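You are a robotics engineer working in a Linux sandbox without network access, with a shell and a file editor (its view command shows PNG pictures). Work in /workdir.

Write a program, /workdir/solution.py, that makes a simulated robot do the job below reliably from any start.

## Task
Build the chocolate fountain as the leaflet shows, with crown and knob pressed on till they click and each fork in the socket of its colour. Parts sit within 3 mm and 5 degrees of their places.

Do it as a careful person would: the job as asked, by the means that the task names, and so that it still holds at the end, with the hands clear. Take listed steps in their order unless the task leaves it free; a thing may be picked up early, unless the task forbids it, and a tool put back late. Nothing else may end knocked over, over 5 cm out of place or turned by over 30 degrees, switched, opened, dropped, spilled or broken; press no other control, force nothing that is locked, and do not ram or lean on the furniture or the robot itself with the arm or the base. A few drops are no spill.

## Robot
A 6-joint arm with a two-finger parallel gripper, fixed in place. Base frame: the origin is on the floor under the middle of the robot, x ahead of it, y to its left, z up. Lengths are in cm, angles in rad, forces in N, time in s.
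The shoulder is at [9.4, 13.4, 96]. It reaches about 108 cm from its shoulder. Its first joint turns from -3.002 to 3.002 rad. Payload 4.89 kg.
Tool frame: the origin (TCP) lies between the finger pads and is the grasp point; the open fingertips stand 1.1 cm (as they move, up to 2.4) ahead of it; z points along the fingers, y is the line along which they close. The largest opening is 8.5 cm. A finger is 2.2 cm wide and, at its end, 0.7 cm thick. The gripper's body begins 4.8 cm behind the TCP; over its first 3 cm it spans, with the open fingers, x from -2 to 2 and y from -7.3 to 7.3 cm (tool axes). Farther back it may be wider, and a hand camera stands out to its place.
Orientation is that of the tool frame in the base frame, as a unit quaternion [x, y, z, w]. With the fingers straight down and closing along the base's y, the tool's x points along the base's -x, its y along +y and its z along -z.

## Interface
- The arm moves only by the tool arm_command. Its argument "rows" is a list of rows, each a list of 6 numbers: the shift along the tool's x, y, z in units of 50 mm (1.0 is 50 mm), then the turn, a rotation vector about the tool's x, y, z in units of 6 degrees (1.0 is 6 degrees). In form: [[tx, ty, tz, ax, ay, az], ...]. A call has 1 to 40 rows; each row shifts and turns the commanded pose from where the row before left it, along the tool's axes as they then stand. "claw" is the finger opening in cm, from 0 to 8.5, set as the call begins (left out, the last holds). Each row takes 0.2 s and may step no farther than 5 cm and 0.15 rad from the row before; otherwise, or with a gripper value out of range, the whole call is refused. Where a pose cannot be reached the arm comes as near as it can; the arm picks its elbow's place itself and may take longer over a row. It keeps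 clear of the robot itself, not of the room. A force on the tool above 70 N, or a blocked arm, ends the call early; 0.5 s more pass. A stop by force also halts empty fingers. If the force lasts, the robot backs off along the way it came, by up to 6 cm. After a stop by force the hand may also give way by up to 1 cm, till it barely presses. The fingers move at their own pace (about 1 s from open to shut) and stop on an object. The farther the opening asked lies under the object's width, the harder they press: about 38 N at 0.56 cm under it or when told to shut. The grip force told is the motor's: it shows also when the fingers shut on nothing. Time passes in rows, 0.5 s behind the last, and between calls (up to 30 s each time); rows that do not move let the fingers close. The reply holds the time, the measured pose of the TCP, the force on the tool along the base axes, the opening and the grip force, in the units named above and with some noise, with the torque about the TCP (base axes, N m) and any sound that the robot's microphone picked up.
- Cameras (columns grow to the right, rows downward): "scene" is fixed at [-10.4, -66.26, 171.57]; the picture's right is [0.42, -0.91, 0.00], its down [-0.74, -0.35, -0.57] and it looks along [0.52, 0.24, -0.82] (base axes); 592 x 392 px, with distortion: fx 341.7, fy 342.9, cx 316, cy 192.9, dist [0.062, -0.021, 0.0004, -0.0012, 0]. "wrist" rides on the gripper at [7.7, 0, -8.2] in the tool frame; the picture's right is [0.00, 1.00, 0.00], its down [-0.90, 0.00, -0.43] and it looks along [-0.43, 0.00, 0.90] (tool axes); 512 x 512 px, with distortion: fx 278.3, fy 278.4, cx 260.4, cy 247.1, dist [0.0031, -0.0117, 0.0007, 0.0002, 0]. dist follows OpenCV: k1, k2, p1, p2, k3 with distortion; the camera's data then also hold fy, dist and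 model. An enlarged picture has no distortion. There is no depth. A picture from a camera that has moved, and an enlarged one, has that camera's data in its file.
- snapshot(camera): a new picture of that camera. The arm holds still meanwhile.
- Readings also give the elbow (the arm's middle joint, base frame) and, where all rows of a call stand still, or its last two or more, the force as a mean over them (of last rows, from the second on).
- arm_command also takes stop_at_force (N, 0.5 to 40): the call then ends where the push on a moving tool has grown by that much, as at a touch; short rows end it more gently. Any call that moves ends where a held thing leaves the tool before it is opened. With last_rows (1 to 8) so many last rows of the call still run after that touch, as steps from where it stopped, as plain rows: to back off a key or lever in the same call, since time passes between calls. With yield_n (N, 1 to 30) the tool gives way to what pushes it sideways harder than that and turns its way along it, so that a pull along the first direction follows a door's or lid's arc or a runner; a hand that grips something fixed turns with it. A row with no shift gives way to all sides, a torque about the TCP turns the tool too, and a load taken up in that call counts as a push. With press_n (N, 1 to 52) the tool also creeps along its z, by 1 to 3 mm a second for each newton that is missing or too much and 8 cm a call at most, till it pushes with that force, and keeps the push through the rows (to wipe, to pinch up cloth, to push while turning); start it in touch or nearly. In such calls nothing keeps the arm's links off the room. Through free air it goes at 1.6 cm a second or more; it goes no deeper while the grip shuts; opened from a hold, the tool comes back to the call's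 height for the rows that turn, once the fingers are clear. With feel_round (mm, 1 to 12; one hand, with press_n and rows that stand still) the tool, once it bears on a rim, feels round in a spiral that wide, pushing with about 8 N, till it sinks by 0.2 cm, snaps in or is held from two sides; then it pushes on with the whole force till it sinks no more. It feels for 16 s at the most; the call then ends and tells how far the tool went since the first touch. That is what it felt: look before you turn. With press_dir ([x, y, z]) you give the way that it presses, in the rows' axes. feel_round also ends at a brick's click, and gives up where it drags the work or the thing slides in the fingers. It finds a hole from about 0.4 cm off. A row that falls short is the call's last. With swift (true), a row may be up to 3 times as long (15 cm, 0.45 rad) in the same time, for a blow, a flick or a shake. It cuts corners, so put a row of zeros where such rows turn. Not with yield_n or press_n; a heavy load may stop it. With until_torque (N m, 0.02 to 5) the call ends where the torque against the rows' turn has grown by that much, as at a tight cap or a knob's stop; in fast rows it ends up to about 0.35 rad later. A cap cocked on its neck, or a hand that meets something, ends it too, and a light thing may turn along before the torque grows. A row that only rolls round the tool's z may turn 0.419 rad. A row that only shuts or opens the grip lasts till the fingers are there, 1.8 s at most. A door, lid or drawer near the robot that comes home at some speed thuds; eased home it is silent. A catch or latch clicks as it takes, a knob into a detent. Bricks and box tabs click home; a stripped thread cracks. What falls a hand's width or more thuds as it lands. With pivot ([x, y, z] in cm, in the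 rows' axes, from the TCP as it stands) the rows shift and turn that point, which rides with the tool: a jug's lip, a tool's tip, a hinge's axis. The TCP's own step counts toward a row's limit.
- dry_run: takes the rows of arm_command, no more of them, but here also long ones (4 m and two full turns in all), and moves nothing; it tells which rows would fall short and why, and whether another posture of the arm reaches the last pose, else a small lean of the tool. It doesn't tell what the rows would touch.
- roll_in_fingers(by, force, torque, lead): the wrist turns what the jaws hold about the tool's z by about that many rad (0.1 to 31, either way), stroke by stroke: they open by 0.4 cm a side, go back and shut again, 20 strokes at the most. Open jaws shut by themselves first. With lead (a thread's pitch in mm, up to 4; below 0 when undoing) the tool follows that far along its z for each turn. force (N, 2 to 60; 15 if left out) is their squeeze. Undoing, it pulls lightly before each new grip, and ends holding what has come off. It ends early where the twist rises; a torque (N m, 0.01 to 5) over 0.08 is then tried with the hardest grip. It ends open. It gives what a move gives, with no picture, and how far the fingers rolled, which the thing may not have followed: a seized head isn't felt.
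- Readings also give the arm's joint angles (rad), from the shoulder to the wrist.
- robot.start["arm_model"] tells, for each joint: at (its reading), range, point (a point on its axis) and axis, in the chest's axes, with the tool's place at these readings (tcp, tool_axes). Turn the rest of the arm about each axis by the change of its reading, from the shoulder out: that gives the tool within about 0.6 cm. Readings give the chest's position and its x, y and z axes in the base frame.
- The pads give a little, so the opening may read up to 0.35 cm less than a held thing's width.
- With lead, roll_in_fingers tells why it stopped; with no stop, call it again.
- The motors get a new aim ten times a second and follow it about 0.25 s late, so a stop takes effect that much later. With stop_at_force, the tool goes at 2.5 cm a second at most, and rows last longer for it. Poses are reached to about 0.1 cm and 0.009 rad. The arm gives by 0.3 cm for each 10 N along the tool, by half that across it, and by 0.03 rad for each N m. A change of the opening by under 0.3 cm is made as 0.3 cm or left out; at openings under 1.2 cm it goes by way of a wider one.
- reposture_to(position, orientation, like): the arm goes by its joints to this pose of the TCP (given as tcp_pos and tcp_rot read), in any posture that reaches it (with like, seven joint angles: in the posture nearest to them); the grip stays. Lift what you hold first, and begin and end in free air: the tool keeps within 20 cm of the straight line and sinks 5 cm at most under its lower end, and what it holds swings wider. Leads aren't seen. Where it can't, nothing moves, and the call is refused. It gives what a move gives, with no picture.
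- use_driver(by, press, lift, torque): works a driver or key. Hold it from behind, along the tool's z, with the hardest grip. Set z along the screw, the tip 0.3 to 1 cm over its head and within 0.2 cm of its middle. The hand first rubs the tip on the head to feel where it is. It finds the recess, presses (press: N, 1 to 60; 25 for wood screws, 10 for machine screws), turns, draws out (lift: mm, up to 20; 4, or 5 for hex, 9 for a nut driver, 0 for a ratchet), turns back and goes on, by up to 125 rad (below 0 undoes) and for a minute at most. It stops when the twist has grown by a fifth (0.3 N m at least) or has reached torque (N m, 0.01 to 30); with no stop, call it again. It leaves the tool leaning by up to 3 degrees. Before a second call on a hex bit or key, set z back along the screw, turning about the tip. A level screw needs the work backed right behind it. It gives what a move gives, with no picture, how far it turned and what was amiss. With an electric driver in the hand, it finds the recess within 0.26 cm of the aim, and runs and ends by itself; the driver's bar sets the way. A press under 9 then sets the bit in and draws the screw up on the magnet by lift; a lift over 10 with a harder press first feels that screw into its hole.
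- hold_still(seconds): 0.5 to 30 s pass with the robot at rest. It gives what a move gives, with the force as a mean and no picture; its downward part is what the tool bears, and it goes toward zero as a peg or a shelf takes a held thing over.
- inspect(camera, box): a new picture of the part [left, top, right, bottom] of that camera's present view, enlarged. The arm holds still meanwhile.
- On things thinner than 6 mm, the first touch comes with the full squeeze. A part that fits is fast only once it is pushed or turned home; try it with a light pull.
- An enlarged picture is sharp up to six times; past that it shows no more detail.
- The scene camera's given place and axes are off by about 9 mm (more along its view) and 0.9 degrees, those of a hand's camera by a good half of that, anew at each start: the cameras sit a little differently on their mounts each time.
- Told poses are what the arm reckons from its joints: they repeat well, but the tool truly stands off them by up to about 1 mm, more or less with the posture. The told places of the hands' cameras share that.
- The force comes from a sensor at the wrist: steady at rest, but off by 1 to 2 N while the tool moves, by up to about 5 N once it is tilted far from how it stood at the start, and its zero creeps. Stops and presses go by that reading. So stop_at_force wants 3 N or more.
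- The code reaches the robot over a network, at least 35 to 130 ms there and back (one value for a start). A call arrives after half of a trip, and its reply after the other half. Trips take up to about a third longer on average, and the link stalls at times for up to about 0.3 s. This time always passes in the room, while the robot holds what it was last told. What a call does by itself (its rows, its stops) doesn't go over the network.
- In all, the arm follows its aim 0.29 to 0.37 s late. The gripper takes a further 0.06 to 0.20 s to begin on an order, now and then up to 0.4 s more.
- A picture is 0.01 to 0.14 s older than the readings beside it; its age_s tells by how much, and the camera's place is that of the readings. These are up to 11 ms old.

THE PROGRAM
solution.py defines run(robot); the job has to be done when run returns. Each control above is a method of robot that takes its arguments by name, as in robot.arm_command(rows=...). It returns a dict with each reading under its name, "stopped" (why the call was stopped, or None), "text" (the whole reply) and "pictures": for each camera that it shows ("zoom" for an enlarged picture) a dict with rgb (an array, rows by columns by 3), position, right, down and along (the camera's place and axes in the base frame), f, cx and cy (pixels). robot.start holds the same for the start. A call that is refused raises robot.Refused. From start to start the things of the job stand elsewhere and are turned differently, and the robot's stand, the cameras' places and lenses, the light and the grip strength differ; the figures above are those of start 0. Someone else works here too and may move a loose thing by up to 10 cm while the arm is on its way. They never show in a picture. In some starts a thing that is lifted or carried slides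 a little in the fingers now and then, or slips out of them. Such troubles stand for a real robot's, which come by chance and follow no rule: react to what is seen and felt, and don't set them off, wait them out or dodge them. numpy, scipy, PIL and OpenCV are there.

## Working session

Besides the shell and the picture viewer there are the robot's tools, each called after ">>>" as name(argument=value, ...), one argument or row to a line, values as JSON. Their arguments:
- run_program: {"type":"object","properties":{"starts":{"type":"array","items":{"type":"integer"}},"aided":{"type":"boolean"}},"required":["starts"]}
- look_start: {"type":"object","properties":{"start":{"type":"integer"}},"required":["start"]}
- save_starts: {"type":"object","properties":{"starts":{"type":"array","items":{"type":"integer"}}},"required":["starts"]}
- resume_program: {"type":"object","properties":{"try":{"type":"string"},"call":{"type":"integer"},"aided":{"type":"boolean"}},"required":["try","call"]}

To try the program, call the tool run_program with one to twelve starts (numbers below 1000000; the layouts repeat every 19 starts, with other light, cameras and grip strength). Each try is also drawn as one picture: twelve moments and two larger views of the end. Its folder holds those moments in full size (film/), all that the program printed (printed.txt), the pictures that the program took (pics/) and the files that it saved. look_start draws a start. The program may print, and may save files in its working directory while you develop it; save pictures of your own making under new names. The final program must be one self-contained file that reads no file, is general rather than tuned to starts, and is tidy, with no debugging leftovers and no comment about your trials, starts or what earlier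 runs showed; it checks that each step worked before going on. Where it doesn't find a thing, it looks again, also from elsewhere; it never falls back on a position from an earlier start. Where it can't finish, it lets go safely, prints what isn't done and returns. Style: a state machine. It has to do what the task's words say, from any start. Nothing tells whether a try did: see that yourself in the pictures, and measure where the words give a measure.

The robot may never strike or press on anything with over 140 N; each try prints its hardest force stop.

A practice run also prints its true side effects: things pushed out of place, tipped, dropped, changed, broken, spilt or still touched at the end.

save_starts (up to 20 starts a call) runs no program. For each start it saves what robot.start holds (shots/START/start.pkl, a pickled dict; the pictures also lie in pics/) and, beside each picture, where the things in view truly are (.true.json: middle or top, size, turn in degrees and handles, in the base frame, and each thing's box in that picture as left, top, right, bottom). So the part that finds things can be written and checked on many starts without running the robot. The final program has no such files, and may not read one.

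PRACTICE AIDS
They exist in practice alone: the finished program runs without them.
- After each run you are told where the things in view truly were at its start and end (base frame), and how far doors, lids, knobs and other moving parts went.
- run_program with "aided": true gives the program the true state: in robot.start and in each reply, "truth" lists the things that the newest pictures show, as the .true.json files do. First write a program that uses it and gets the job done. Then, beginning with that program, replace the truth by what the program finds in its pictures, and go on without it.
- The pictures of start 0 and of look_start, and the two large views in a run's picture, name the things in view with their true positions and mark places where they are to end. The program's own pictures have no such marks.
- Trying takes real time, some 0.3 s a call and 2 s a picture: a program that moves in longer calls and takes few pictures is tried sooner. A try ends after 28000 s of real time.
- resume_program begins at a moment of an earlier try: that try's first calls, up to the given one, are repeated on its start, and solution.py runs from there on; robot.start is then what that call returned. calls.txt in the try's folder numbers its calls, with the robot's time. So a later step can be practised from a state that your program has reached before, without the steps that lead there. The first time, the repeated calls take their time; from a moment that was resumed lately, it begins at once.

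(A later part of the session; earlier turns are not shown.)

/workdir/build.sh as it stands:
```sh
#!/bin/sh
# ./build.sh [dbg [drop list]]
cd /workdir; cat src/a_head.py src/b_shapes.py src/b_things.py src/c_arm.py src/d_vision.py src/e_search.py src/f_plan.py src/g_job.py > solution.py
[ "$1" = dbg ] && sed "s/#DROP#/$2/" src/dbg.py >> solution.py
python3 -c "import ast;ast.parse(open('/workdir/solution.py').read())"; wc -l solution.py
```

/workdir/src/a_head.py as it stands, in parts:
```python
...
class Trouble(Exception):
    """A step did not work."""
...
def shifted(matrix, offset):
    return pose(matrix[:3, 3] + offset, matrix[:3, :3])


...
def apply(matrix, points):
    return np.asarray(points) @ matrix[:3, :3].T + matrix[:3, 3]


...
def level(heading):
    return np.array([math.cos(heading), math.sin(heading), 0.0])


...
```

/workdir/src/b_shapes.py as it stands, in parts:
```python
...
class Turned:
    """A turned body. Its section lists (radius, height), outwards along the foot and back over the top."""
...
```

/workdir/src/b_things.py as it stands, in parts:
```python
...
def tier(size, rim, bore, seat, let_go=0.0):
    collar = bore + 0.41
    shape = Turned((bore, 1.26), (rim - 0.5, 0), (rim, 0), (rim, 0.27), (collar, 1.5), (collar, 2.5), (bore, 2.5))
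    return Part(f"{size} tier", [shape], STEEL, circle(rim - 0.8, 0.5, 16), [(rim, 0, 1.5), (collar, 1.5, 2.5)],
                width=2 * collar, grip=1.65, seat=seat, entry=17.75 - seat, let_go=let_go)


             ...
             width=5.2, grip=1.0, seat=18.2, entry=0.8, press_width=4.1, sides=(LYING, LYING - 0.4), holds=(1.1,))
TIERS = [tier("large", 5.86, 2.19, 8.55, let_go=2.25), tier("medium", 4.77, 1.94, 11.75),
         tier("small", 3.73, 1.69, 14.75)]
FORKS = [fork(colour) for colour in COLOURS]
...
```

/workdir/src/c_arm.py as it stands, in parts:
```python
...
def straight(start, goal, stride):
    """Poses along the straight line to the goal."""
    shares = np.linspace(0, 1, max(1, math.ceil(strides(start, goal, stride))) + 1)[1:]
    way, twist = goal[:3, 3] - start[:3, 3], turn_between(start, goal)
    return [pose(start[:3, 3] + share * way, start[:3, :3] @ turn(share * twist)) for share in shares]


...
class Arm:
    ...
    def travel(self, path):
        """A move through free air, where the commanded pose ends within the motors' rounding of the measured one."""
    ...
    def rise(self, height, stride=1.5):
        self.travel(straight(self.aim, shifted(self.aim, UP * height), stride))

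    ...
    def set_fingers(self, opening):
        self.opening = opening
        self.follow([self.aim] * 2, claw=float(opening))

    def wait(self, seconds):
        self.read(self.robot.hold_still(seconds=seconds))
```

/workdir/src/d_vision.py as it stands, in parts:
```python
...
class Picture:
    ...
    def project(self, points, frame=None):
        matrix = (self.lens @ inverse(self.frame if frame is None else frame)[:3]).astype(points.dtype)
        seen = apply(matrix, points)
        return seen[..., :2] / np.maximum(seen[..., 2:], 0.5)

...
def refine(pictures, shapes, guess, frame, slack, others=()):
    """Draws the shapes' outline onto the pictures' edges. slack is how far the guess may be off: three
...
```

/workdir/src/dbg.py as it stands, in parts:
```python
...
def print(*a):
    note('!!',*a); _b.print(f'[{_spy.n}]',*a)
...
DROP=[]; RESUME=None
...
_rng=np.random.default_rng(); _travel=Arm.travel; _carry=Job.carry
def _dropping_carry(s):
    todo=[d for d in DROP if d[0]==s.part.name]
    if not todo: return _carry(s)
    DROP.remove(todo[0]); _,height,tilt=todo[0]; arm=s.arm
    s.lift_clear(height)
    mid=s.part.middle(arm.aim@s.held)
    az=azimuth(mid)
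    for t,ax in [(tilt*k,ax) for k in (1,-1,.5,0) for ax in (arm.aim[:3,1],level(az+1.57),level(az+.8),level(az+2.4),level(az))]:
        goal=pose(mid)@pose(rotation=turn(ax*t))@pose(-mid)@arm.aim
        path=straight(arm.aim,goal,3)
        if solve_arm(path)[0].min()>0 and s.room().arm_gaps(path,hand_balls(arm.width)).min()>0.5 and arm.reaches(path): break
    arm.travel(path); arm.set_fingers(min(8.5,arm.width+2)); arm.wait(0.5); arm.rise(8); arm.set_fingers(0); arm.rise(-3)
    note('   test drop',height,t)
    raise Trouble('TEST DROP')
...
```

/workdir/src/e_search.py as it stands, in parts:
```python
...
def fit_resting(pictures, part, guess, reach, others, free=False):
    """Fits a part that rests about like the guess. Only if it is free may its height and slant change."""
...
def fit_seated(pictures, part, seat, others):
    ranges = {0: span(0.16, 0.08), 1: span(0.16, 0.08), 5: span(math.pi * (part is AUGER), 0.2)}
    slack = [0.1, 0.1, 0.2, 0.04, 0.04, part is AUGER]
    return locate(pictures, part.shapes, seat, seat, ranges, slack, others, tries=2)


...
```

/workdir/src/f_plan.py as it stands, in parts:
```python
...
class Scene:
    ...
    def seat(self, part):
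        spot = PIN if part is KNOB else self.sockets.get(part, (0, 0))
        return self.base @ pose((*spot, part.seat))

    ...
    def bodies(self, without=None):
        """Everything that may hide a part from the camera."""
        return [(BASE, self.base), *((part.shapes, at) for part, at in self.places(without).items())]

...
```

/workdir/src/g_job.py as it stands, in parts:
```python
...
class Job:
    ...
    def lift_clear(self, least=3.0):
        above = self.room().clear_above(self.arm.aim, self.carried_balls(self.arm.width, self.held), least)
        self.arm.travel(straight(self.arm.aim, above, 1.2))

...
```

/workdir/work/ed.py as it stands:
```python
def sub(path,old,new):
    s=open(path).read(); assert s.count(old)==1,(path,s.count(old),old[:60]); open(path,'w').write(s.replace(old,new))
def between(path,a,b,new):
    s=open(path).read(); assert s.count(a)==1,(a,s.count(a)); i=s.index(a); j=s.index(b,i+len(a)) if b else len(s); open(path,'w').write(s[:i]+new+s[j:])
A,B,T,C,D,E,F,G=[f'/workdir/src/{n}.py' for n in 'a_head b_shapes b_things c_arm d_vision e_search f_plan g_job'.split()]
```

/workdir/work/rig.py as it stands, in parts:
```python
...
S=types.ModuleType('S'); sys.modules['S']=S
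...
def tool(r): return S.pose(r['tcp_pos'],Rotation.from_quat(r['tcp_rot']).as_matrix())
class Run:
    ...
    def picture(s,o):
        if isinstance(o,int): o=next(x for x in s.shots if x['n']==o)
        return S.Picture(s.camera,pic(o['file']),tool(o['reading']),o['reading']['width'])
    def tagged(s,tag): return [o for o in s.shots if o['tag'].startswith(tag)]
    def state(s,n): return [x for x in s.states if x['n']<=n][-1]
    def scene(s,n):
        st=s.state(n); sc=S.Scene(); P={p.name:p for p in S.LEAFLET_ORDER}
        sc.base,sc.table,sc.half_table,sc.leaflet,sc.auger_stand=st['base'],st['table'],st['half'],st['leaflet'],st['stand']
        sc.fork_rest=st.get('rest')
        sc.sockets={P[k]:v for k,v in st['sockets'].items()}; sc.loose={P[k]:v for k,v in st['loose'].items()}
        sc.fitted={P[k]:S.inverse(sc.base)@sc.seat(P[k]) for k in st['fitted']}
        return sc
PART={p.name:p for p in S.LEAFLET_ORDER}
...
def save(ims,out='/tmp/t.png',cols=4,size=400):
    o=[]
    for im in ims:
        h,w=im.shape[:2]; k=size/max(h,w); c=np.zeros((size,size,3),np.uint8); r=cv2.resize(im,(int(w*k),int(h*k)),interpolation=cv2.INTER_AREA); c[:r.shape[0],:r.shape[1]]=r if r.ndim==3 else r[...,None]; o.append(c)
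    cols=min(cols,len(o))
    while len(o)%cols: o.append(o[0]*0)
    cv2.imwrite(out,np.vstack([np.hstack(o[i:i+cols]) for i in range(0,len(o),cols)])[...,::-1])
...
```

View /tmp/t.png

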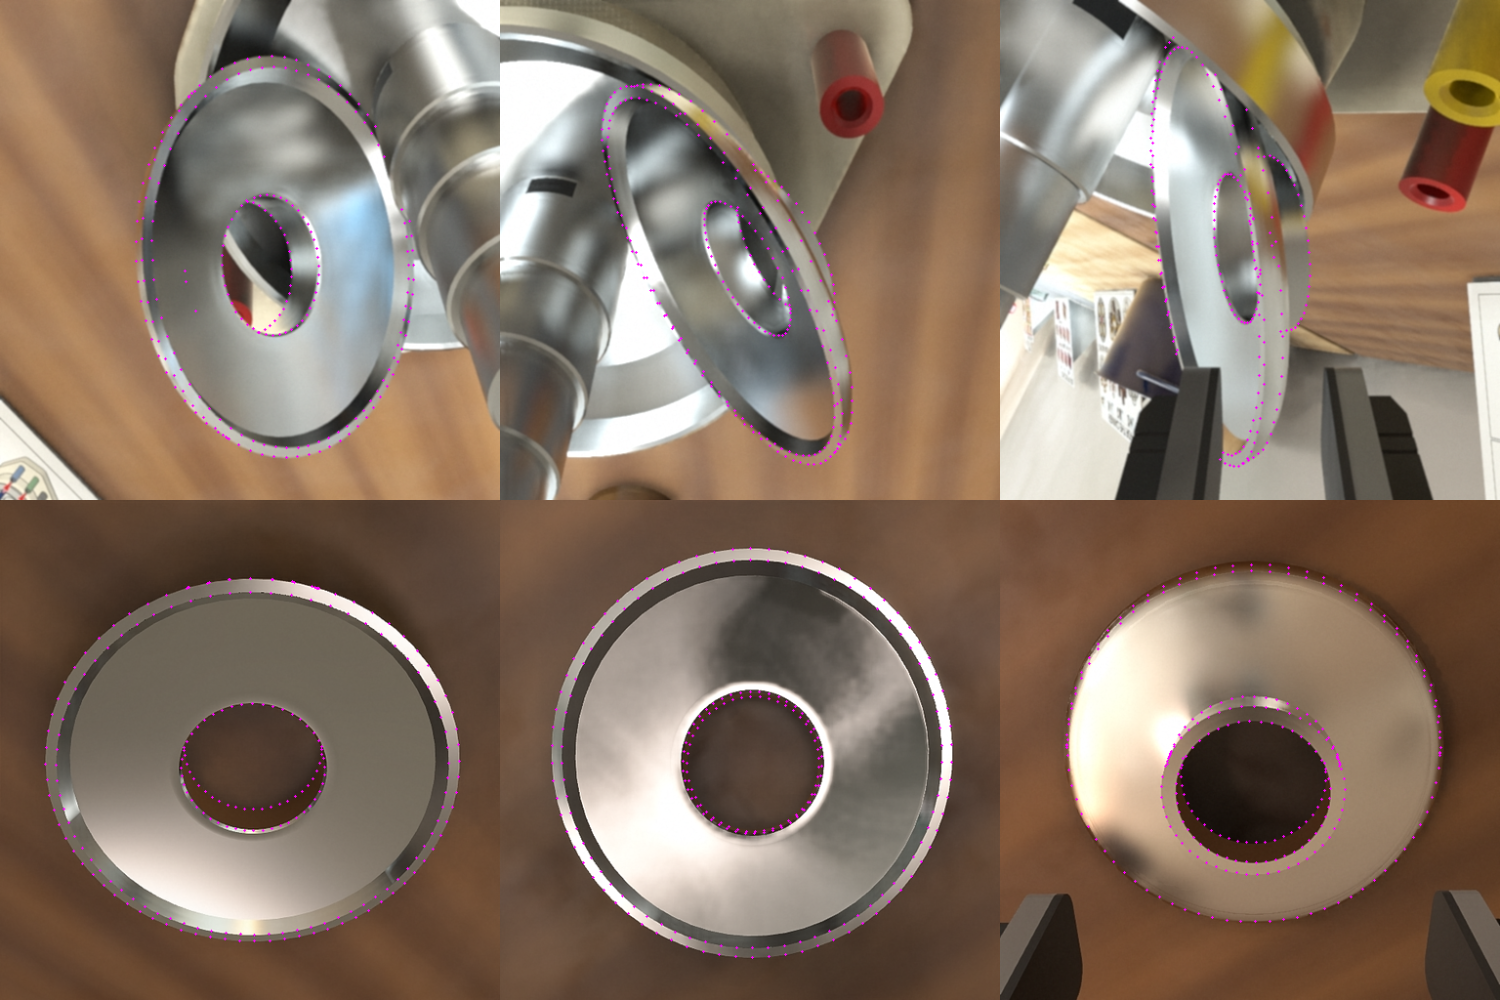

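```bash
cd /workdir && cat > /tmp/c7.py <<'E'
import sys,time; sys.path.insert(0,'work')
from rig import *
np.set_printoptions(precision=2,suppress=True,linewidth=200)
runs=[Run('034_start%d'%k) for k in (158,159,161,162,163,165,167,168)]
for name,rim0,bore in (('large tier',5.86,2.19),('medium tier',4.77,1.94),('small tier',3.73,1.69)):
    part=PART[name]; collar=bore+0.41; old=part.shapes; items=[]
    for r in runs:
        for kind in ('approach','grasp','align','verify'):
            o=[o for o in r.tagged(kind+' '+name) if 'box' in o['args']][-1]; st=r.state(o['n']-1); sc=r.scene(o['n']-1)
            nxt=[s for s in r.states if s['n']>=o['n']][0]
            at=sc.seat(part) if kind=='verify' else tool(o['reading'])@nxt['held'] if kind=='align' else nxt['loose'][name]
            items.append((kind,r.picture(o),at,sc.bodies(part)))
    def score(shapes):
        part.shapes=shapes; out={}; pos=[]
        for kind,p,at,others in items:
            m=S.fit_seated([p],part,at,others) if kind=='verify' else S.refine([p],shapes,at,at,[.15,.1,.2,.015,.03,0]) if kind=='align' else S.fit_resting([p],part,at,0.3,others)
            out.setdefault(kind,[]).append((m.support,m.at[2,3]-at[2,3])); pos.append(m.at[:3,3])
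        return ' '.join('%s %.2f/%.2f dz %+.2f'%(k,np.mean(v,0)[0],np.min(v,0)[0],np.mean(v,0)[1]) for k,v in out.items()),np.array(pos)
    s,p0=score(old); print(name,'old      ',s)
    for d0,d1,z1 in ((0.09,0.13,0.45),(0.14,0.13,0.45),(0.04,0.13,0.45),(0.09,0.05,0.3),(0.09,0.2,0.5)):
        rim=rim0+d0
        s,p=score([S.Turned((bore,1.25),(rim-0.8,0.55),(rim-0.3,0),(rim,0),(rim-d1,z1),(collar,1.5),(collar,2.5),(bore,2.5))])
        print('   ',d0,d1,z1,s,'shift %.2f'%np.abs(p-p0)[:,:2].max(),flush=True)
E
timeout 570 python3 /tmp/c7.py
```

```text
large tier old       approach 0.83/0.78 dz +0.00 grasp 0.79/0.73 dz +0.00 align 0.77/0.72 dz -0.00 verify 0.81/0.70 dz +0.17
    0.09 0.13 0.45 approach 0.87/0.82 dz +0.00 grasp 0.85/0.82 dz +0.00 align 0.73/0.68 dz -0.01 verify 0.84/0.70 dz +0.15 shift 0.06
    0.14 0.13 0.45 approach 0.80/0.76 dz +0.00 grasp 0.82/0.76 dz +0.00 align 0.73/0.68 dz -0.06 verify 0.85/0.80 dz +0.05 shift 0.10
    0.04 0.13 0.45 approach 0.85/0.80 dz +0.00 grasp 0.86/0.82 dz +0.00 align 0.70/0.64 dz +0.02 verify 0.82/0.64 dz +0.21 shift 0.11
    0.09 0.05 0.3 approach 0.86/0.81 dz +0.00 grasp 0.84/0.79 dz +0.00 align 0.72/0.66 dz -0.02 verify 0.85/0.73 dz +0.13 shift 0.06
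    0.09 0.2 0.5 approach 0.89/0.83 dz +0.00 grasp 0.86/0.78 dz +0.00 align 0.70/0.66 dz -0.00 verify 0.80/0.67 dz +0.19 shift 0.07
medium tier old       approach 0.87/0.84 dz +0.00 grasp 0.91/0.86 dz +0.00 align 0.80/0.73 dz +0.01 verify 0.80/0.72 dz +0.14
    0.09 0.13 0.45 approach 0.85/0.80 dz +0.00 grasp 0.91/0.84 dz +0.00 align 0.82/0.77 dz -0.05 verify 0.83/0.68 dz +0.14 shift 0.14
    0.14 0.13 0.45 approach 0.79/0.71 dz +0.00 grasp 0.84/0.74 dz +0.00 align 0.81/0.74 dz -0.12 verify 0.82/0.66 dz +0.01 shift 0.22
    0.04 0.13 0.45 approach 0.89/0.84 dz +0.00 grasp 0.94/0.89 dz +0.00 align 0.80/0.74 dz +0.02 verify 0.80/0.69 dz +0.22 shift 0.14
    0.09 0.05 0.3 approach 0.87/0.83 dz +0.00 grasp 0.90/0.84 dz +0.00 align 0.80/0.73 dz -0.06 verify 0.84/0.74 dz +0.13 shift 0.15
    0.09 0.2 0.5 approach 0.90/0.83 dz +0.00 grasp 0.92/0.85 dz +0.00 align 0.81/0.76 dz -0.06 verify 0.82/0.72 dz +0.16 shift 0.15
small tier old       approach 0.90/0.85 dz +0.00 grasp 0.90/0.84 dz +0.00 align 0.81/0.69 dz +0.01 verify 0.82/0.71 dz +0.08
    0.09 0.13 0.45 approach 0.89/0.82 dz +0.00 grasp 0.88/0.80 dz +0.00 align 0.85/0.81 dz -0.08 verify 0.85/0.82 dz -0.02 shift 0.15
    0.14 0.13 0.45 approach 0.72/0.65 dz +0.00 grasp 0.79/0.66 dz +0.00 align 0.84/0.80 dz -0.13 verify 0.86/0.83 dz -0.13 shift 0.21
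    0.04 0.13 0.45 approach 0.91/0.84 dz +0.00 grasp 0.89/0.81 dz +0.00 align 0.86/0.82 dz -0.02 verify 0.85/0.80 dz +0.10 shift 0.06
    0.09 0.05 0.3 approach 0.89/0.81 dz +0.00 grasp 0.89/0.79 dz +0.00 align 0.83/0.78 dz -0.07 verify 0.85/0.77 dz -0.02 shift 0.14
    0.09 0.2 0.5 approach 0.90/0.83 dz +0.00 grasp 0.89/0.80 dz +0.00 align 0.85/0.81 dz -0.07 verify 0.86/0.81 dz +0.02 shift 0.13
```

```bash
cd /workdir && python3 - <<'E'
import sys; sys.path.insert(0,'work')
from ed import *
sub(T,"""    shape = Turned((bore, 1.26), (rim - 0.5, 0), (rim, 0), (rim, 0.27), (collar, 1.5), (collar, 2.5), (bore, 2.5))
""","""    shape = Turned((bore, 1.25), (rim - 0.8, 0.55), (rim - 0.3, 0), (rim, 0), (rim - 0.12, 0.43), (collar, 1.5),
                   (collar, 2.5), (bore, 2.5))
""")
sub(T,'5.86, 2.19','5.94, 2.19'); sub(T,'4.77, 1.94','4.83, 1.94'); sub(T,'3.73, 1.69','3.76, 1.69')
E
cat work/allmap.py | head -30; ./build.sh dbg "RESUME=('024_start48',264,'large tier')"
```

```text
import sys; sys.path.insert(0,'work')
from rig import *
runs=sorted(glob.glob('runs/02[6-8]_*'))[int(sys.argv[1])::2]
for run in runs:
    try: R=Run(run)
    except Exception: continue
    st=next(s for s in R.states if s['state']=='choose'); old=R.scene(st['n'])
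    ps=[R.picture(o) for o in R.tagged('survey')[:6]]
    st['loose'].setdefault('auger',S.upright((17.4,-58.1,74.6)))
    mount=R.camera.mount; R.told(); good=sum(m.support>.62 and m.points>500 for m in map(S.spot_base,ps)); R.camera.mount=mount
    sc=S.Scene(); sc.base=old.base; sc.survey_furniture(ps)
    sc.sockets=S.match_sockets([R.picture(o) for o in R.tagged('calibrate')],sc.base)
    view=sc.top_view(ps,*S.WORKPLACE); out=[]
    for part in S.SEARCH_ORDER:
        m=sc.find(view,part,0); 
        if m.support>0: sc.put(part,m.at)
        d=S.distance(part.middle(m.at),part.middle(st['loose'][part.name])) if m.support>0 else 9
        if d>0.3 or m.support<0.56: out.append(f'{part.name} {m.support:.2f} d{d:.1f}')
    print(run[5:],good,sc.sockets==old.sockets,round(S.distance(sc.leaflet[:3,3],old.leaflet[:3,3]),1),out,flush=True)
1988 solution.py
```

>>> resume_program(
  try="024_start48",
  call=264,
)

```text
start 48: the program ran to its end; ended at 1023 s after 347 calls; force stops 0; side effects: none; picture: runs/036_start48/film.png
truly, at the start (base frame, cm): fountain base middle [56.4, -48.2, 77.5], turned -129.0 degrees; fountain basin middle [79.5, -35.2, 75.7], turned -137.0 degrees; auger middle [30.1, -47.8, 81.0], turned -138.0 degrees; fountain column middle [44.7, -30.7, 81.1], turned 13.0 degrees; large tier middle [45.5, -68.6, 75.2], turned 145.0 degrees; medium tier middle [91.3, -20.5, 75.2], turned -59.0 degrees; small tier middle [107.7, -15.8, 75.2], turned 64.0 degrees; green dipping fork middle [69.9, -19.6, 76.0], turned -165.0 degrees; red dipping fork middle [66.0, -20.7, 76.0], turned -165.0 degrees; blue dipping fork middle [62.2, -21.7, 76.0], turned -165.0 degrees; yellow dipping fork middle [58.2, -22.7,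 76.0], turned -165.0 degrees; fountain crown middle [86.2, 1.0, 75.1], turned -118.0 degrees; speed knob middle [79.8, -13.5, 74.9], turned 40.0 degrees; fork rest middle [64.1, -21.4, 74.9], turned -165.0 degrees
truly, at the end (base frame, cm): fountain base middle [56.4, -48.2, 77.5], turned -129.0 degrees; fountain basin middle [58.5, -49.9, 80.2], turned -157.0 degrees; auger middle [58.4, -49.9, 85.6], turned -130.0 degrees; fountain column middle [58.4, -50.0, 85.9], turned -10.0 degrees; large tier middle [58.5, -50.0, 83.8], turned -179.0 degrees; medium tier middle [58.4, -50.1, 87.0], turned -88.0 degrees; small tier middle [58.5, -50.0, 90.0], turned 34.0 degrees; green dipping fork middle [47.4, -47.5, 81.7], turned 47.0 degrees; red dipping fork middle [59.1, -39.1, 81.7], turned -35.0 degrees; blue dipping fork middle [47.9, -52.7, 81.7], turned 139.0 degrees; yellow dipping fork middle [54.0, -39.6, 81.7], turned 34.0 degrees; fountain crown middle [58.4, -50.0, 93.3], turned -158.0 degrees; speed knob middle [50.3, -43.3, 76.9], turned 138.0 degrees; auger stand middle [30.1, -47.7, 75.2], turned -138.0 degrees
[92] medium tier, grasp: it is not where it was seen
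[155] small tier, carry: it slipped out of the fingers
[347] The fountain is built.
```

```bash
cd /workdir; python3 - <<'E'
import sys; sys.path.insert(0,'work')
from ed import *
sub('src/dbg.py',"""    s.lift_clear(height)
""","""    if not height:
        _carry(s); arm.travel(straight(arm.aim,shifted(arm.aim,level(_rng.uniform(0,6.28))*tilt*_rng.uniform(0.6,1.4)),1.5))
        arm.set_fingers(min(8.5,arm.width+2)); arm.wait(0.5); arm.rise(5); arm.set_fingers(0)
        raise Trouble('TEST DROP')
    s.lift_clear(height)
""")
E
./build.sh dbg "DROP=[('large tier',0,3.5),('medium tier',0,3.5),('small tier',0,3),('crown',0,3)]"
```

```text
1992 solution.py
```

>>> run_program(
  starts=[159,162,163,167,168,145],
)

```text
start 159: the program ran to its end; ended at 1931 s after 928 calls; force stops 0; side effects: none; picture: runs/037_start159/film.png
truly, at the start (base frame, cm): fountain base middle [38.7, -40.1, 77.5], turned -164.0 degrees; fountain basin middle [73.5, -24.1, 75.7], turned 138.0 degrees; auger middle [17.4, -58.1, 81.0], turned -138.0 degrees; fountain column middle [10.6, -67.6, 81.1], turned 24.0 degrees; large tier middle [28.8, -68.2, 75.2], turned 115.0 degrees; medium tier middle [90.2, -15.0, 75.2], turned 159.0 degrees; small tier middle [62.2, 1.2, 75.2], turned 44.0 degrees; green dipping fork middle [60.8, -14.5, 76.0], turned -140.0 degrees; red dipping fork middle [57.8, -17.1, 76.0], turned -140.0 degrees; blue dipping fork middle [54.8, -19.7, 76.0], turned -140.0 degrees; yellow dipping fork middle [51.6, -22.4, 76.0], turned -140.0 degrees; fountain crown middle [75.6, 4.7, 75.1], turned -35.0 degrees; speed knob middle [93.5, -2.9, 74.9], turned -173.0 degrees; fork rest middle [56.4, -18.6, 74.9], turned -140.0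 degrees
truly, at the end (base frame, cm): fountain base middle [38.7, -40.1, 77.5], turned -164.0 degrees; fountain basin middle [39.4, -42.7, 80.2], turned 94.0 degrees; auger middle [39.4, -42.7, 85.6], turned -166.0 degrees; fountain column middle [39.5, -42.8, 85.9], turned -44.0 degrees; large tier middle [39.5, -42.8, 83.8], turned -164.0 degrees; medium tier middle [39.4, -42.8, 87.0], turned 85.0 degrees; small tier middle [42.2, -36.9, 83.7], turned -16.0 degrees; green dipping fork middle [60.8, -14.5, 76.0], turned -140.0 degrees; red dipping fork middle [57.8, -17.1, 76.0], turned -140.0 degrees; blue dipping fork middle [54.8, -19.7, 76.0], turned -140.0 degrees; yellow dipping fork middle [51.6, -22.4, 76.0], turned -140.0 degrees; fountain crown middle [75.6, 4.7, 75.1], turned -35.0 degrees; speed knob middle [36.6, -32.6, 76.9], turned 172.0 degrees; leaflet middle [60.5, -55.9, 87.3], turned -137.0 degrees
[127] column, carry: it slipped out of the fingers
[190] large tier, grasp: it is not where it was seen
[233] large tier, carry: TEST DROP
[338] medium tier, carry: TEST DROP
[454] small tier, carry: TEST DROP
[479] small tier, examine: it is not where it was seen
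[512] small tier, examine: it is not where it was seen
[564] small tier, examine: it is not where it was seen
[616] small tier, examine: it is not where it was seen
[649] small tier, examine: it is not where it was seen
[701] small tier, examine: it is not where it was seen
[734] small tier, examine: it is not where it was seen
[786] small tier, examine: it is not where it was seen
[819] small tier, examine: it is not where it was seen
[852] small tier, examine: it is not where it was seen
[923] small tier, examine: it is not where it was seen
[928] Not done: small tier, crown, blue fork, green fork, yellow fork, red fork.

start 162: the program ran to its end; ended at 1191 s after 597 calls; force stops 0; side effects: none; picture: runs/037_start162/film.png
truly, at the start (base frame, cm): fountain base middle [56.4, -48.2, 77.5], turned -129.0 degrees; fountain basin middle [79.5, -35.2, 75.7], turned -137.0 degrees; auger middle [30.1, -47.8, 81.0], turned -138.0 degrees; fountain column middle [44.7, -30.7, 81.1], turned 13.0 degrees; large tier middle [45.5, -68.6, 75.2], turned 145.0 degrees; medium tier middle [91.3, -20.5, 75.2], turned -59.0 degrees; small tier middle [107.7, -15.8, 75.2], turned 64.0 degrees; green dipping fork middle [69.9, -19.6, 76.0], turned -165.0 degrees; red dipping fork middle [66.0, -20.7, 76.0], turned -165.0 degrees; blue dipping fork middle [62.2, -21.7, 76.0], turned -165.0 degrees; yellow dipping fork middle [58.2, -22.7, 76.0], turned -165.0 degrees; fountain crown middle [86.2, 1.0, 75.1], turned -118.0 degrees; speed knob middle [79.8, -13.5, 74.9], turned 40.0 degrees; fork rest middle [64.1, -21.4, 74.9], turned -165.0 degrees
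truly, at the end (base frame, cm): fountain base middle [56.4, -48.2, 77.5], turned -129.0 degrees; fountain basin middle [58.5, -49.9, 80.2], turned -157.0 degrees; auger middle [58.5, -50.0, 85.6], turned -98.0 degrees; fountain column middle [58.5, -50.0, 85.9], turned -9.0 degrees; large tier middle [58.6, -50.0, 83.8], turned -145.0 degrees; medium tier middle [58.5, -50.0, 87.0], turned -142.0 degrees; small tier middle [58.5, -50.0, 90.0], turned -138.0 degrees; green dipping fork middle [47.4, -47.5, 81.7], turned 47.0 degrees; red dipping fork middle [59.1, -39.2, 81.7], turned -35.0 degrees; blue dipping fork middle [48.0, -52.7, 81.7], turned 137.0 degrees; yellow dipping fork middle [54.1, -39.6, 81.7], turned 35.0 degrees; fountain crown middle [58.5, -50.0, 93.3], turned -21.0 degrees; speed knob middle [50.3, -43.3, 76.9], turned -29.0 degrees; auger stand middle [30.1, -47.8, 75.2], turned -138.0 degrees
[154] large tier, carry: TEST DROP
[259] medium tier, carry: TEST DROP
[328] small tier, carry: TEST DROP
[394] crown, carry: TEST DROP
[597] The fountain is built.

start 163: the program ran to its end; ended at 1452 s after 722 calls; force stops 0; side effects: none; picture: runs/037_start163/film.png
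truly, at the start (base frame, cm): fountain base middle [46.9, -65.1, 77.5], turned -23.0 degrees; fountain basin middle [66.1, -49.4, 75.7], turned -131.0 degrees; auger middle [21.5, -59.2, 81.0], turned -121.0 degrees; fountain column middle [30.7, -53.1, 81.1], turned -144.0 degrees; large tier middle [33.7, -86.0, 75.2], turned 135.0 degrees; medium tier middle [79.6, -40.8, 75.2], turned -131.0 degrees; small tier middle [94.5, -38.6, 75.2], turned -64.0 degrees; green dipping fork middle [48.3, -31.7, 76.0], turned -133.0 degrees; red dipping fork middle [45.6, -34.6, 76.0], turned -133.0 degrees; blue dipping fork middle [42.9, -37.6, 76.0], turned -133.0 degrees; yellow dipping fork middle [40.0, -40.6, 76.0], turned -133.0 degrees; fountain crown middle [87.0, -25.6, 75.1], turned 143.0 degrees; speed knob middle [73.4, -16.9, 74.9], turned 103.0 degrees; fork rest middle [44.3, -36.3, 74.9], turned -133.0 degrees
truly, at the end (base frame, cm): fountain base middle [46.9, -65.1, 77.5], turned -23.0 degrees; fountain basin middle [48.0, -62.6, 80.2], turned -154.0 degrees; auger middle [48.0, -62.6, 85.6], turned -22.0 degrees; fountain column middle [47.9, -62.7, 85.9], turned -140.0 degrees; large tier middle [47.9, -62.7, 83.8], turned 145.0 degrees; medium tier middle [47.9, -62.7, 87.0], turned 143.0 degrees; small tier middle [54.3, -63.1, 83.6], turned -86.0 degrees; green dipping fork middle [48.3, -31.7, 76.0], turned -133.0 degrees; red dipping fork middle [45.6, -34.6, 76.0], turned -133.0 degrees; blue dipping fork middle [42.9, -37.6, 76.0], turned -133.0 degrees; yellow dipping fork middle [40.0, -40.6, 76.0], turned -133.0 degrees; fountain crown middle [87.0, -25.6, 75.1], turned 143.0 degrees; speed knob middle [43.8, -72.3, 76.9], turned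 70.0 degrees; fork rest middle [44.3, -36.3, 74.9], turned -133.0 degrees
[156] large tier, carry: TEST DROP
[228] large tier, grasp: it is not where it was seen
[296] medium tier, carry: TEST DROP
[362] small tier, carry: TEST DROP
[387] small tier, examine: it is not where it was seen
[420] small tier, examine: it is not where it was seen
[453] small tier, examine: it is not where it was seen
[486] small tier, examine: it is not where it was seen
[519] small tier, examine: it is not where it was seen
[552] small tier, examine: it is not where it was seen
[585] small tier, examine: it is not where it was seen
[618] small tier, examine: it is not where it was seen
[651] small tier, examine: it is not where it was seen
[684] small tier, examine: it is not where it was seen
[717] small tier, examine: it is not where it was seen
[722] Not done: small tier, crown, blue fork, green fork, yellow fork, red fork.

start 167: the program ran to its end; ended at 977 s after 555 calls; force stops 0; side effects: none; picture: runs/037_start167/film.png
truly, at the start (base frame, cm): fountain base middle [47.5, -44.9, 77.5], turned -2.0 degrees; fountain basin middle [73.2, -32.4, 75.7], turned -134.0 degrees; auger middle [29.0, -62.9, 81.0], turned -136.0 degrees; fountain column middle [18.2, -58.0, 81.1], turned 127.0 degrees; large tier middle [36.9, -74.6, 75.2], turned 147.0 degrees; medium tier middle [88.6, -23.8, 75.2], turned 146.0 degrees; small tier middle [98.7, -32.3, 75.2], turned 21.0 degrees; green dipping fork middle [63.5, -15.3, 76.0], turned -119.0 degrees; red dipping fork middle [61.5, -18.8, 76.0], turned -119.0 degrees; blue dipping fork middle [59.6, -22.2, 76.0], turned -119.0 degrees; yellow dipping fork middle [57.6, -25.8, 76.0], turned -119.0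 degrees; fountain crown middle [71.5, -10.6, 75.1], turned -148.0 degrees; speed knob middle [91.9, -12.7, 74.9], turned 86.0 degrees; auger stand middle [29.0, -62.9, 75.2], turned -136.0 degrees
truly, at the end (base frame, cm): fountain base middle [47.5, -44.9, 77.5], turned -2.0 degrees; fountain basin middle [47.6, -42.1, 80.2], turned -157.0 degrees; auger middle [47.6, -42.3, 85.6], turned -7.0 degrees; fountain column middle [47.7, -42.3, 85.9], turned 118.0 degrees; large tier middle [47.7, -42.3, 83.8], turned -63.0 degrees; medium tier middle [47.7, -42.3, 87.0], turned 132.0 degrees; small tier middle [47.7, -42.3, 90.0], turned 124.0 degrees; green dipping fork middle [52.5, -52.5, 81.7], turned 174.0 degrees; red dipping fork middle [38.6, -48.3, 81.7], turned 112.0 degrees; blue dipping fork middle [56.2, -49.0, 81.7], turned -76.0 degrees; yellow dipping fork middle [42.1, -52.1, 81.7], turned 172.0 degrees; fountain crown middle [47.7, -42.3, 93.3], turned 58.0 degrees; speed knob middle [47.2, -52.7, 76.9], turned 62.0 degrees
[154] large tier, carry: TEST DROP
[259] medium tier, carry: TEST DROP
[327] small tier, carry: TEST DROP
[395] crown, carry: TEST DROP
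[555] The fountain is built.

start 168: the program ran to its end; ended at 2104 s after 892 calls; force stops 0; side effects: fountain crown on the floor; picture: runs/037_start168/film.png
truly, at the start (base frame, cm): fountain base middle [55.0, -59.2, 77.5], turned 34.0 degrees; fountain basin middle [74.0, -39.0, 75.7], turned -136.0 degrees; auger middle [33.5, -51.8, 81.0], turned -97.0 degrees; fountain column middle [19.3, -64.9, 81.1], turned 80.0 degrees; large tier middle [48.4, -84.4, 75.2], turned -22.0 degrees; medium tier middle [100.7, -39.7, 75.2], turned 169.0 degrees; small tier middle [73.0, -13.1, 75.2], turned 151.0 degrees; green dipping fork middle [63.8, -19.3, 76.0], turned -128.0 degrees; red dipping fork middle [61.3, -22.4, 76.0], turned -128.0 degrees; blue dipping fork middle [58.8, -25.6, 76.0], turned -128.0 degrees; yellow dipping fork middle [56.3, -28.8, 76.0], turned -128.0 degrees; fountain crown middle [88.6, -14.3, 75.1], turned -43.0 degrees; speed knob middle [41.9, -34.8, 74.9], turned -173.0 degrees; fork rest middle [60.2, -24.2, 74.9], turned -128.0 degrees
truly, at the end (base frame, cm): fountain base middle [55.0, -59.2, 77.5], turned 33.0 degrees; fountain basin middle [53.4, -56.9, 80.2], turned -164.0 degrees; auger middle [53.5, -56.9, 85.6], turned 30.0 degrees; fountain column middle [53.5, -56.9, 85.9], turned 153.0 degrees; large tier middle [53.5, -57.0, 83.8], turned -12.0 degrees; medium tier middle [53.6, -56.9, 87.0], turned 93.0 degrees; small tier middle [53.5, -56.9, 90.0], turned -87.0 degrees; green dipping fork middle [63.8, -19.3, 76.0], turned -128.0 degrees; red dipping fork middle [61.3, -22.4, 76.0], turned -128.0 degrees; blue dipping fork middle [58.8, -25.6, 76.0], turned -128.0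 degrees; yellow dipping fork middle [56.3, -28.8, 76.0], turned -128.0 degrees; fountain crown middle [15.3, 22.1, 2.3], turned 27.0 degrees; speed knob middle [59.3, -65.7, 76.9], turned 140.0 degrees; auger stand middle [33.5, -51.8, 75.2], turned -97.0 degrees
[159] large tier, carry: TEST DROP
[196] large tier, set_down: there is no clear way for the arm
[305] medium tier, carry: TEST DROP
[412] small tier, carry: TEST DROP
[437] small tier, examine: it is not where it was seen
[513] crown, carry: TEST DROP
[557] crown, examine: it is not where it was seen
[590] crown, examine: it is not where it was seen
[623] crown, examine: it is not where it was seen
[656] crown, examine: it is not where it was seen
[689] crown, examine: it is not where it was seen
[722] crown, examine: it is not where it was seen
[755] crown, examine: it is not where it was seen
[788] crown, examine: it is not where it was seen
[821] crown, examine: it is not where it was seen
[854] crown, examine: it is not where it was seen
[887] crown, examine: it is not where it was seen
[892] Not done: crown, blue fork, green fork, yellow fork, red fork.

start 145: the program ran to its end; ended at 1795 s after 839 calls; force stops 0; side effects: none; picture: runs/037_start145/film.png
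truly, at the start (base frame, cm): fountain base middle [48.5, -43.5, 77.5], turned 134.0 degrees; fountain basin middle [69.5, -54.6, 75.7], turned -127.0 degrees; auger middle [55.2, -59.7, 81.0], turned -126.0 degrees; fountain column middle [28.9, -67.0, 81.1], turned -39.0 degrees; large tier middle [37.0, -76.2, 75.2], turned 59.0 degrees; medium tier middle [89.7, -38.9, 75.2], turned 94.0 degrees; small tier middle [92.5, -17.1, 75.2], turned -146.0 degrees; green dipping fork middle [77.2, -19.0, 76.0], turned -144.0 degrees; red dipping fork middle [73.9, -21.4, 76.0], turned -144.0 degrees; blue dipping fork middle [70.7, -23.7, 76.0], turned -144.0 degrees; yellow dipping fork middle [67.3, -26.1, 76.0], turned -144.0 degrees; fountain crown middle [100.7, -8.8, 75.1], turned 67.0 degrees; speed knob middle [78.2, -30.7, 74.9], turned 153.0 degrees
truly, at the end (base frame, cm): fountain base middle [48.5, -43.5, 77.5], turned 134.0 degrees; fountain basin middle [46.6, -45.3, 80.2], turned -136.0 degrees; auger middle [46.6, -45.3, 85.6], turned 128.0 degrees; fountain column middle [46.6, -45.4, 85.9], turned 14.0 degrees; large tier middle [46.6, -45.3, 83.8], turned -76.0 degrees; medium tier middle [46.6, -45.3, 87.0], turned 170.0 degrees; small tier middle [46.9, -51.8, 83.7], turned 180.0 degrees; green dipping fork middle [77.2, -19.0, 76.0], turned -144.0 degrees; red dipping fork middle [73.9, -21.4, 76.0], turned -144.0 degrees; blue dipping fork middle [70.7, -23.7, 76.0], turned -144.0 degrees; yellow dipping fork middle [67.3, -26.1, 76.0], turned -144.0 degrees; fountain crown middle [100.7, -8.8, 75.1], turned 67.0 degrees; speed knob middle [54.1, -38.0, 76.9], turned 98.0 degrees
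[158] large tier, carry: TEST DROP
[265] medium tier, carry: TEST DROP
[309] medium tier, search: there is no place to look from
[375] small tier, carry: TEST DROP
[400] small tier, examine: it is not where it was seen
[433] small tier, examine: it is not where it was seen
[504] small tier, examine: it is not where it was seen
[556] small tier, examine: it is not where it was seen
[608] small tier, examine: it is not where it was seen
[679] small tier, approach: there is no way to take it
[702] small tier, examine: it is not where it was seen
[735] small tier, examine: it is not where it was seen
[768] small tier, examine: it is not where it was seen
[801] small tier, examine: it is not where it was seen
[834] small tier, examine: it is not where it was seen
[839] Not done: small tier, crown, blue fork, green fork, yellow fork, red fork.
```

```bash
cd /workdir && cat > /tmp/d.py <<'E'
import sys,time; sys.path.insert(0,'work')
from rig import *
ims=[]
for run in ('037_start159','037_start163','037_start145'):
    r=Run(run); sh=r.tagged('search small')[:3]
    for o in sh:
        p=r.picture(o); sc=r.scene(o['n']); u,v=p.project(S.apply(sc.base,[0,0,10.]).astype(float)).astype(int)
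        ims.append(cv2.resize(p.rgb[max(v-100,0):v+100,max(u-100,0):u+100],None,fx=2,fy=2,interpolation=cv2.INTER_CUBIC))
save(ims,cols=3,size=400)
E
python3 /tmp/d.py; for k in 159 163 145; do echo == $k; awk '/small tier, carry: TEST/{f=1} f' runs/037_start$k/log.txt | grep "examined\|!!\|stuck\|seated\|fallen small tier 0.[5-9]" | head -9 | cut -c1-120; done
```

```text
== 159
[454 785s] !! small tier, carry: TEST DROP
[467 801s]    seated small tier 0.35 480 [39.45, -42.4, 90.16] 1.7 
[467 801s]    stuck small tier 0.39 581 [39.61, -42.26, 91.95] 6.0 
[479 850s]    examined small tier 0.12 273 [38.8, -49.17, 75.25] 0.0 
[479 850s] !! small tier, examine: it is not where it was seen
[500 881s]    search fallen small tier 0.57 306 [34.51, -45.88, 81.85] 74.1 
[500 881s]    search fallen small tier 0.63 224 [41.54, -45.96, 85.1] 71.6 
[500 881s]    search fallen small tier 0.52 368 [41.82, -47.81, 83.61] 104.1 
[512 927s]    examined small tier 0.27 412 [42.47, -45.61, 84.11] 72.3 
== 163
[362 617s] !! small tier, carry: TEST DROP
[375 633s]    seated small tier 0.32 456 [47.92, -62.84, 90.03] 1.0 
[375 633s]    stuck small tier 0.42 566 [48.32, -62.85, 91.88] 3.7 
[387 679s]    examined small tier 0.35 747 [47.92, -62.67, 92.81] 174.5 
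[387 679s] !! small tier, examine: it is not where it was seen
[408 707s]    search fallen small tier 0.52 410 [53.91, -63.05, 83.85] 54.0 
[408 707s]    search fallen small tier 0.54 342 [41.75, -57.32, 79.05] 75.2 
[408 707s]    search fallen small tier 0.61 445 [44.54, -55.25, 80.25] 63.6 
[408 707s]    search fallen small tier 0.55 354 [42.19, -54.16, 82.38] 68.1 
== 145
[375 654s] !! small tier, carry: TEST DROP
[388 671s]    seated small tier 0.36 475 [46.49, -45.22, 90.07] 1.6 
[388 671s]    stuck small tier 0.42 530 [46.44, -45.51, 91.38] 17.8 
[400 718s]    examined small tier 0.37 664 [46.8, -45.55, 90.33] 12.2 
[400 718s] !! small tier, examine: it is not where it was seen
[421 748s]    search fallen small tier 0.5 312 [50.64, -47.71, 84.23] 53.6 
[421 748s]    search fallen small tier 0.56 477 [41.23, -38.46, 81.09] 75.3 
[421 748s]    search fallen small tier 0.52 313 [50.8, -47.69, 84.78] 67.1 
[421 748s]    search fallen small tier 0.53 507 [41.04, -41.38, 79.93] 125.0 
```

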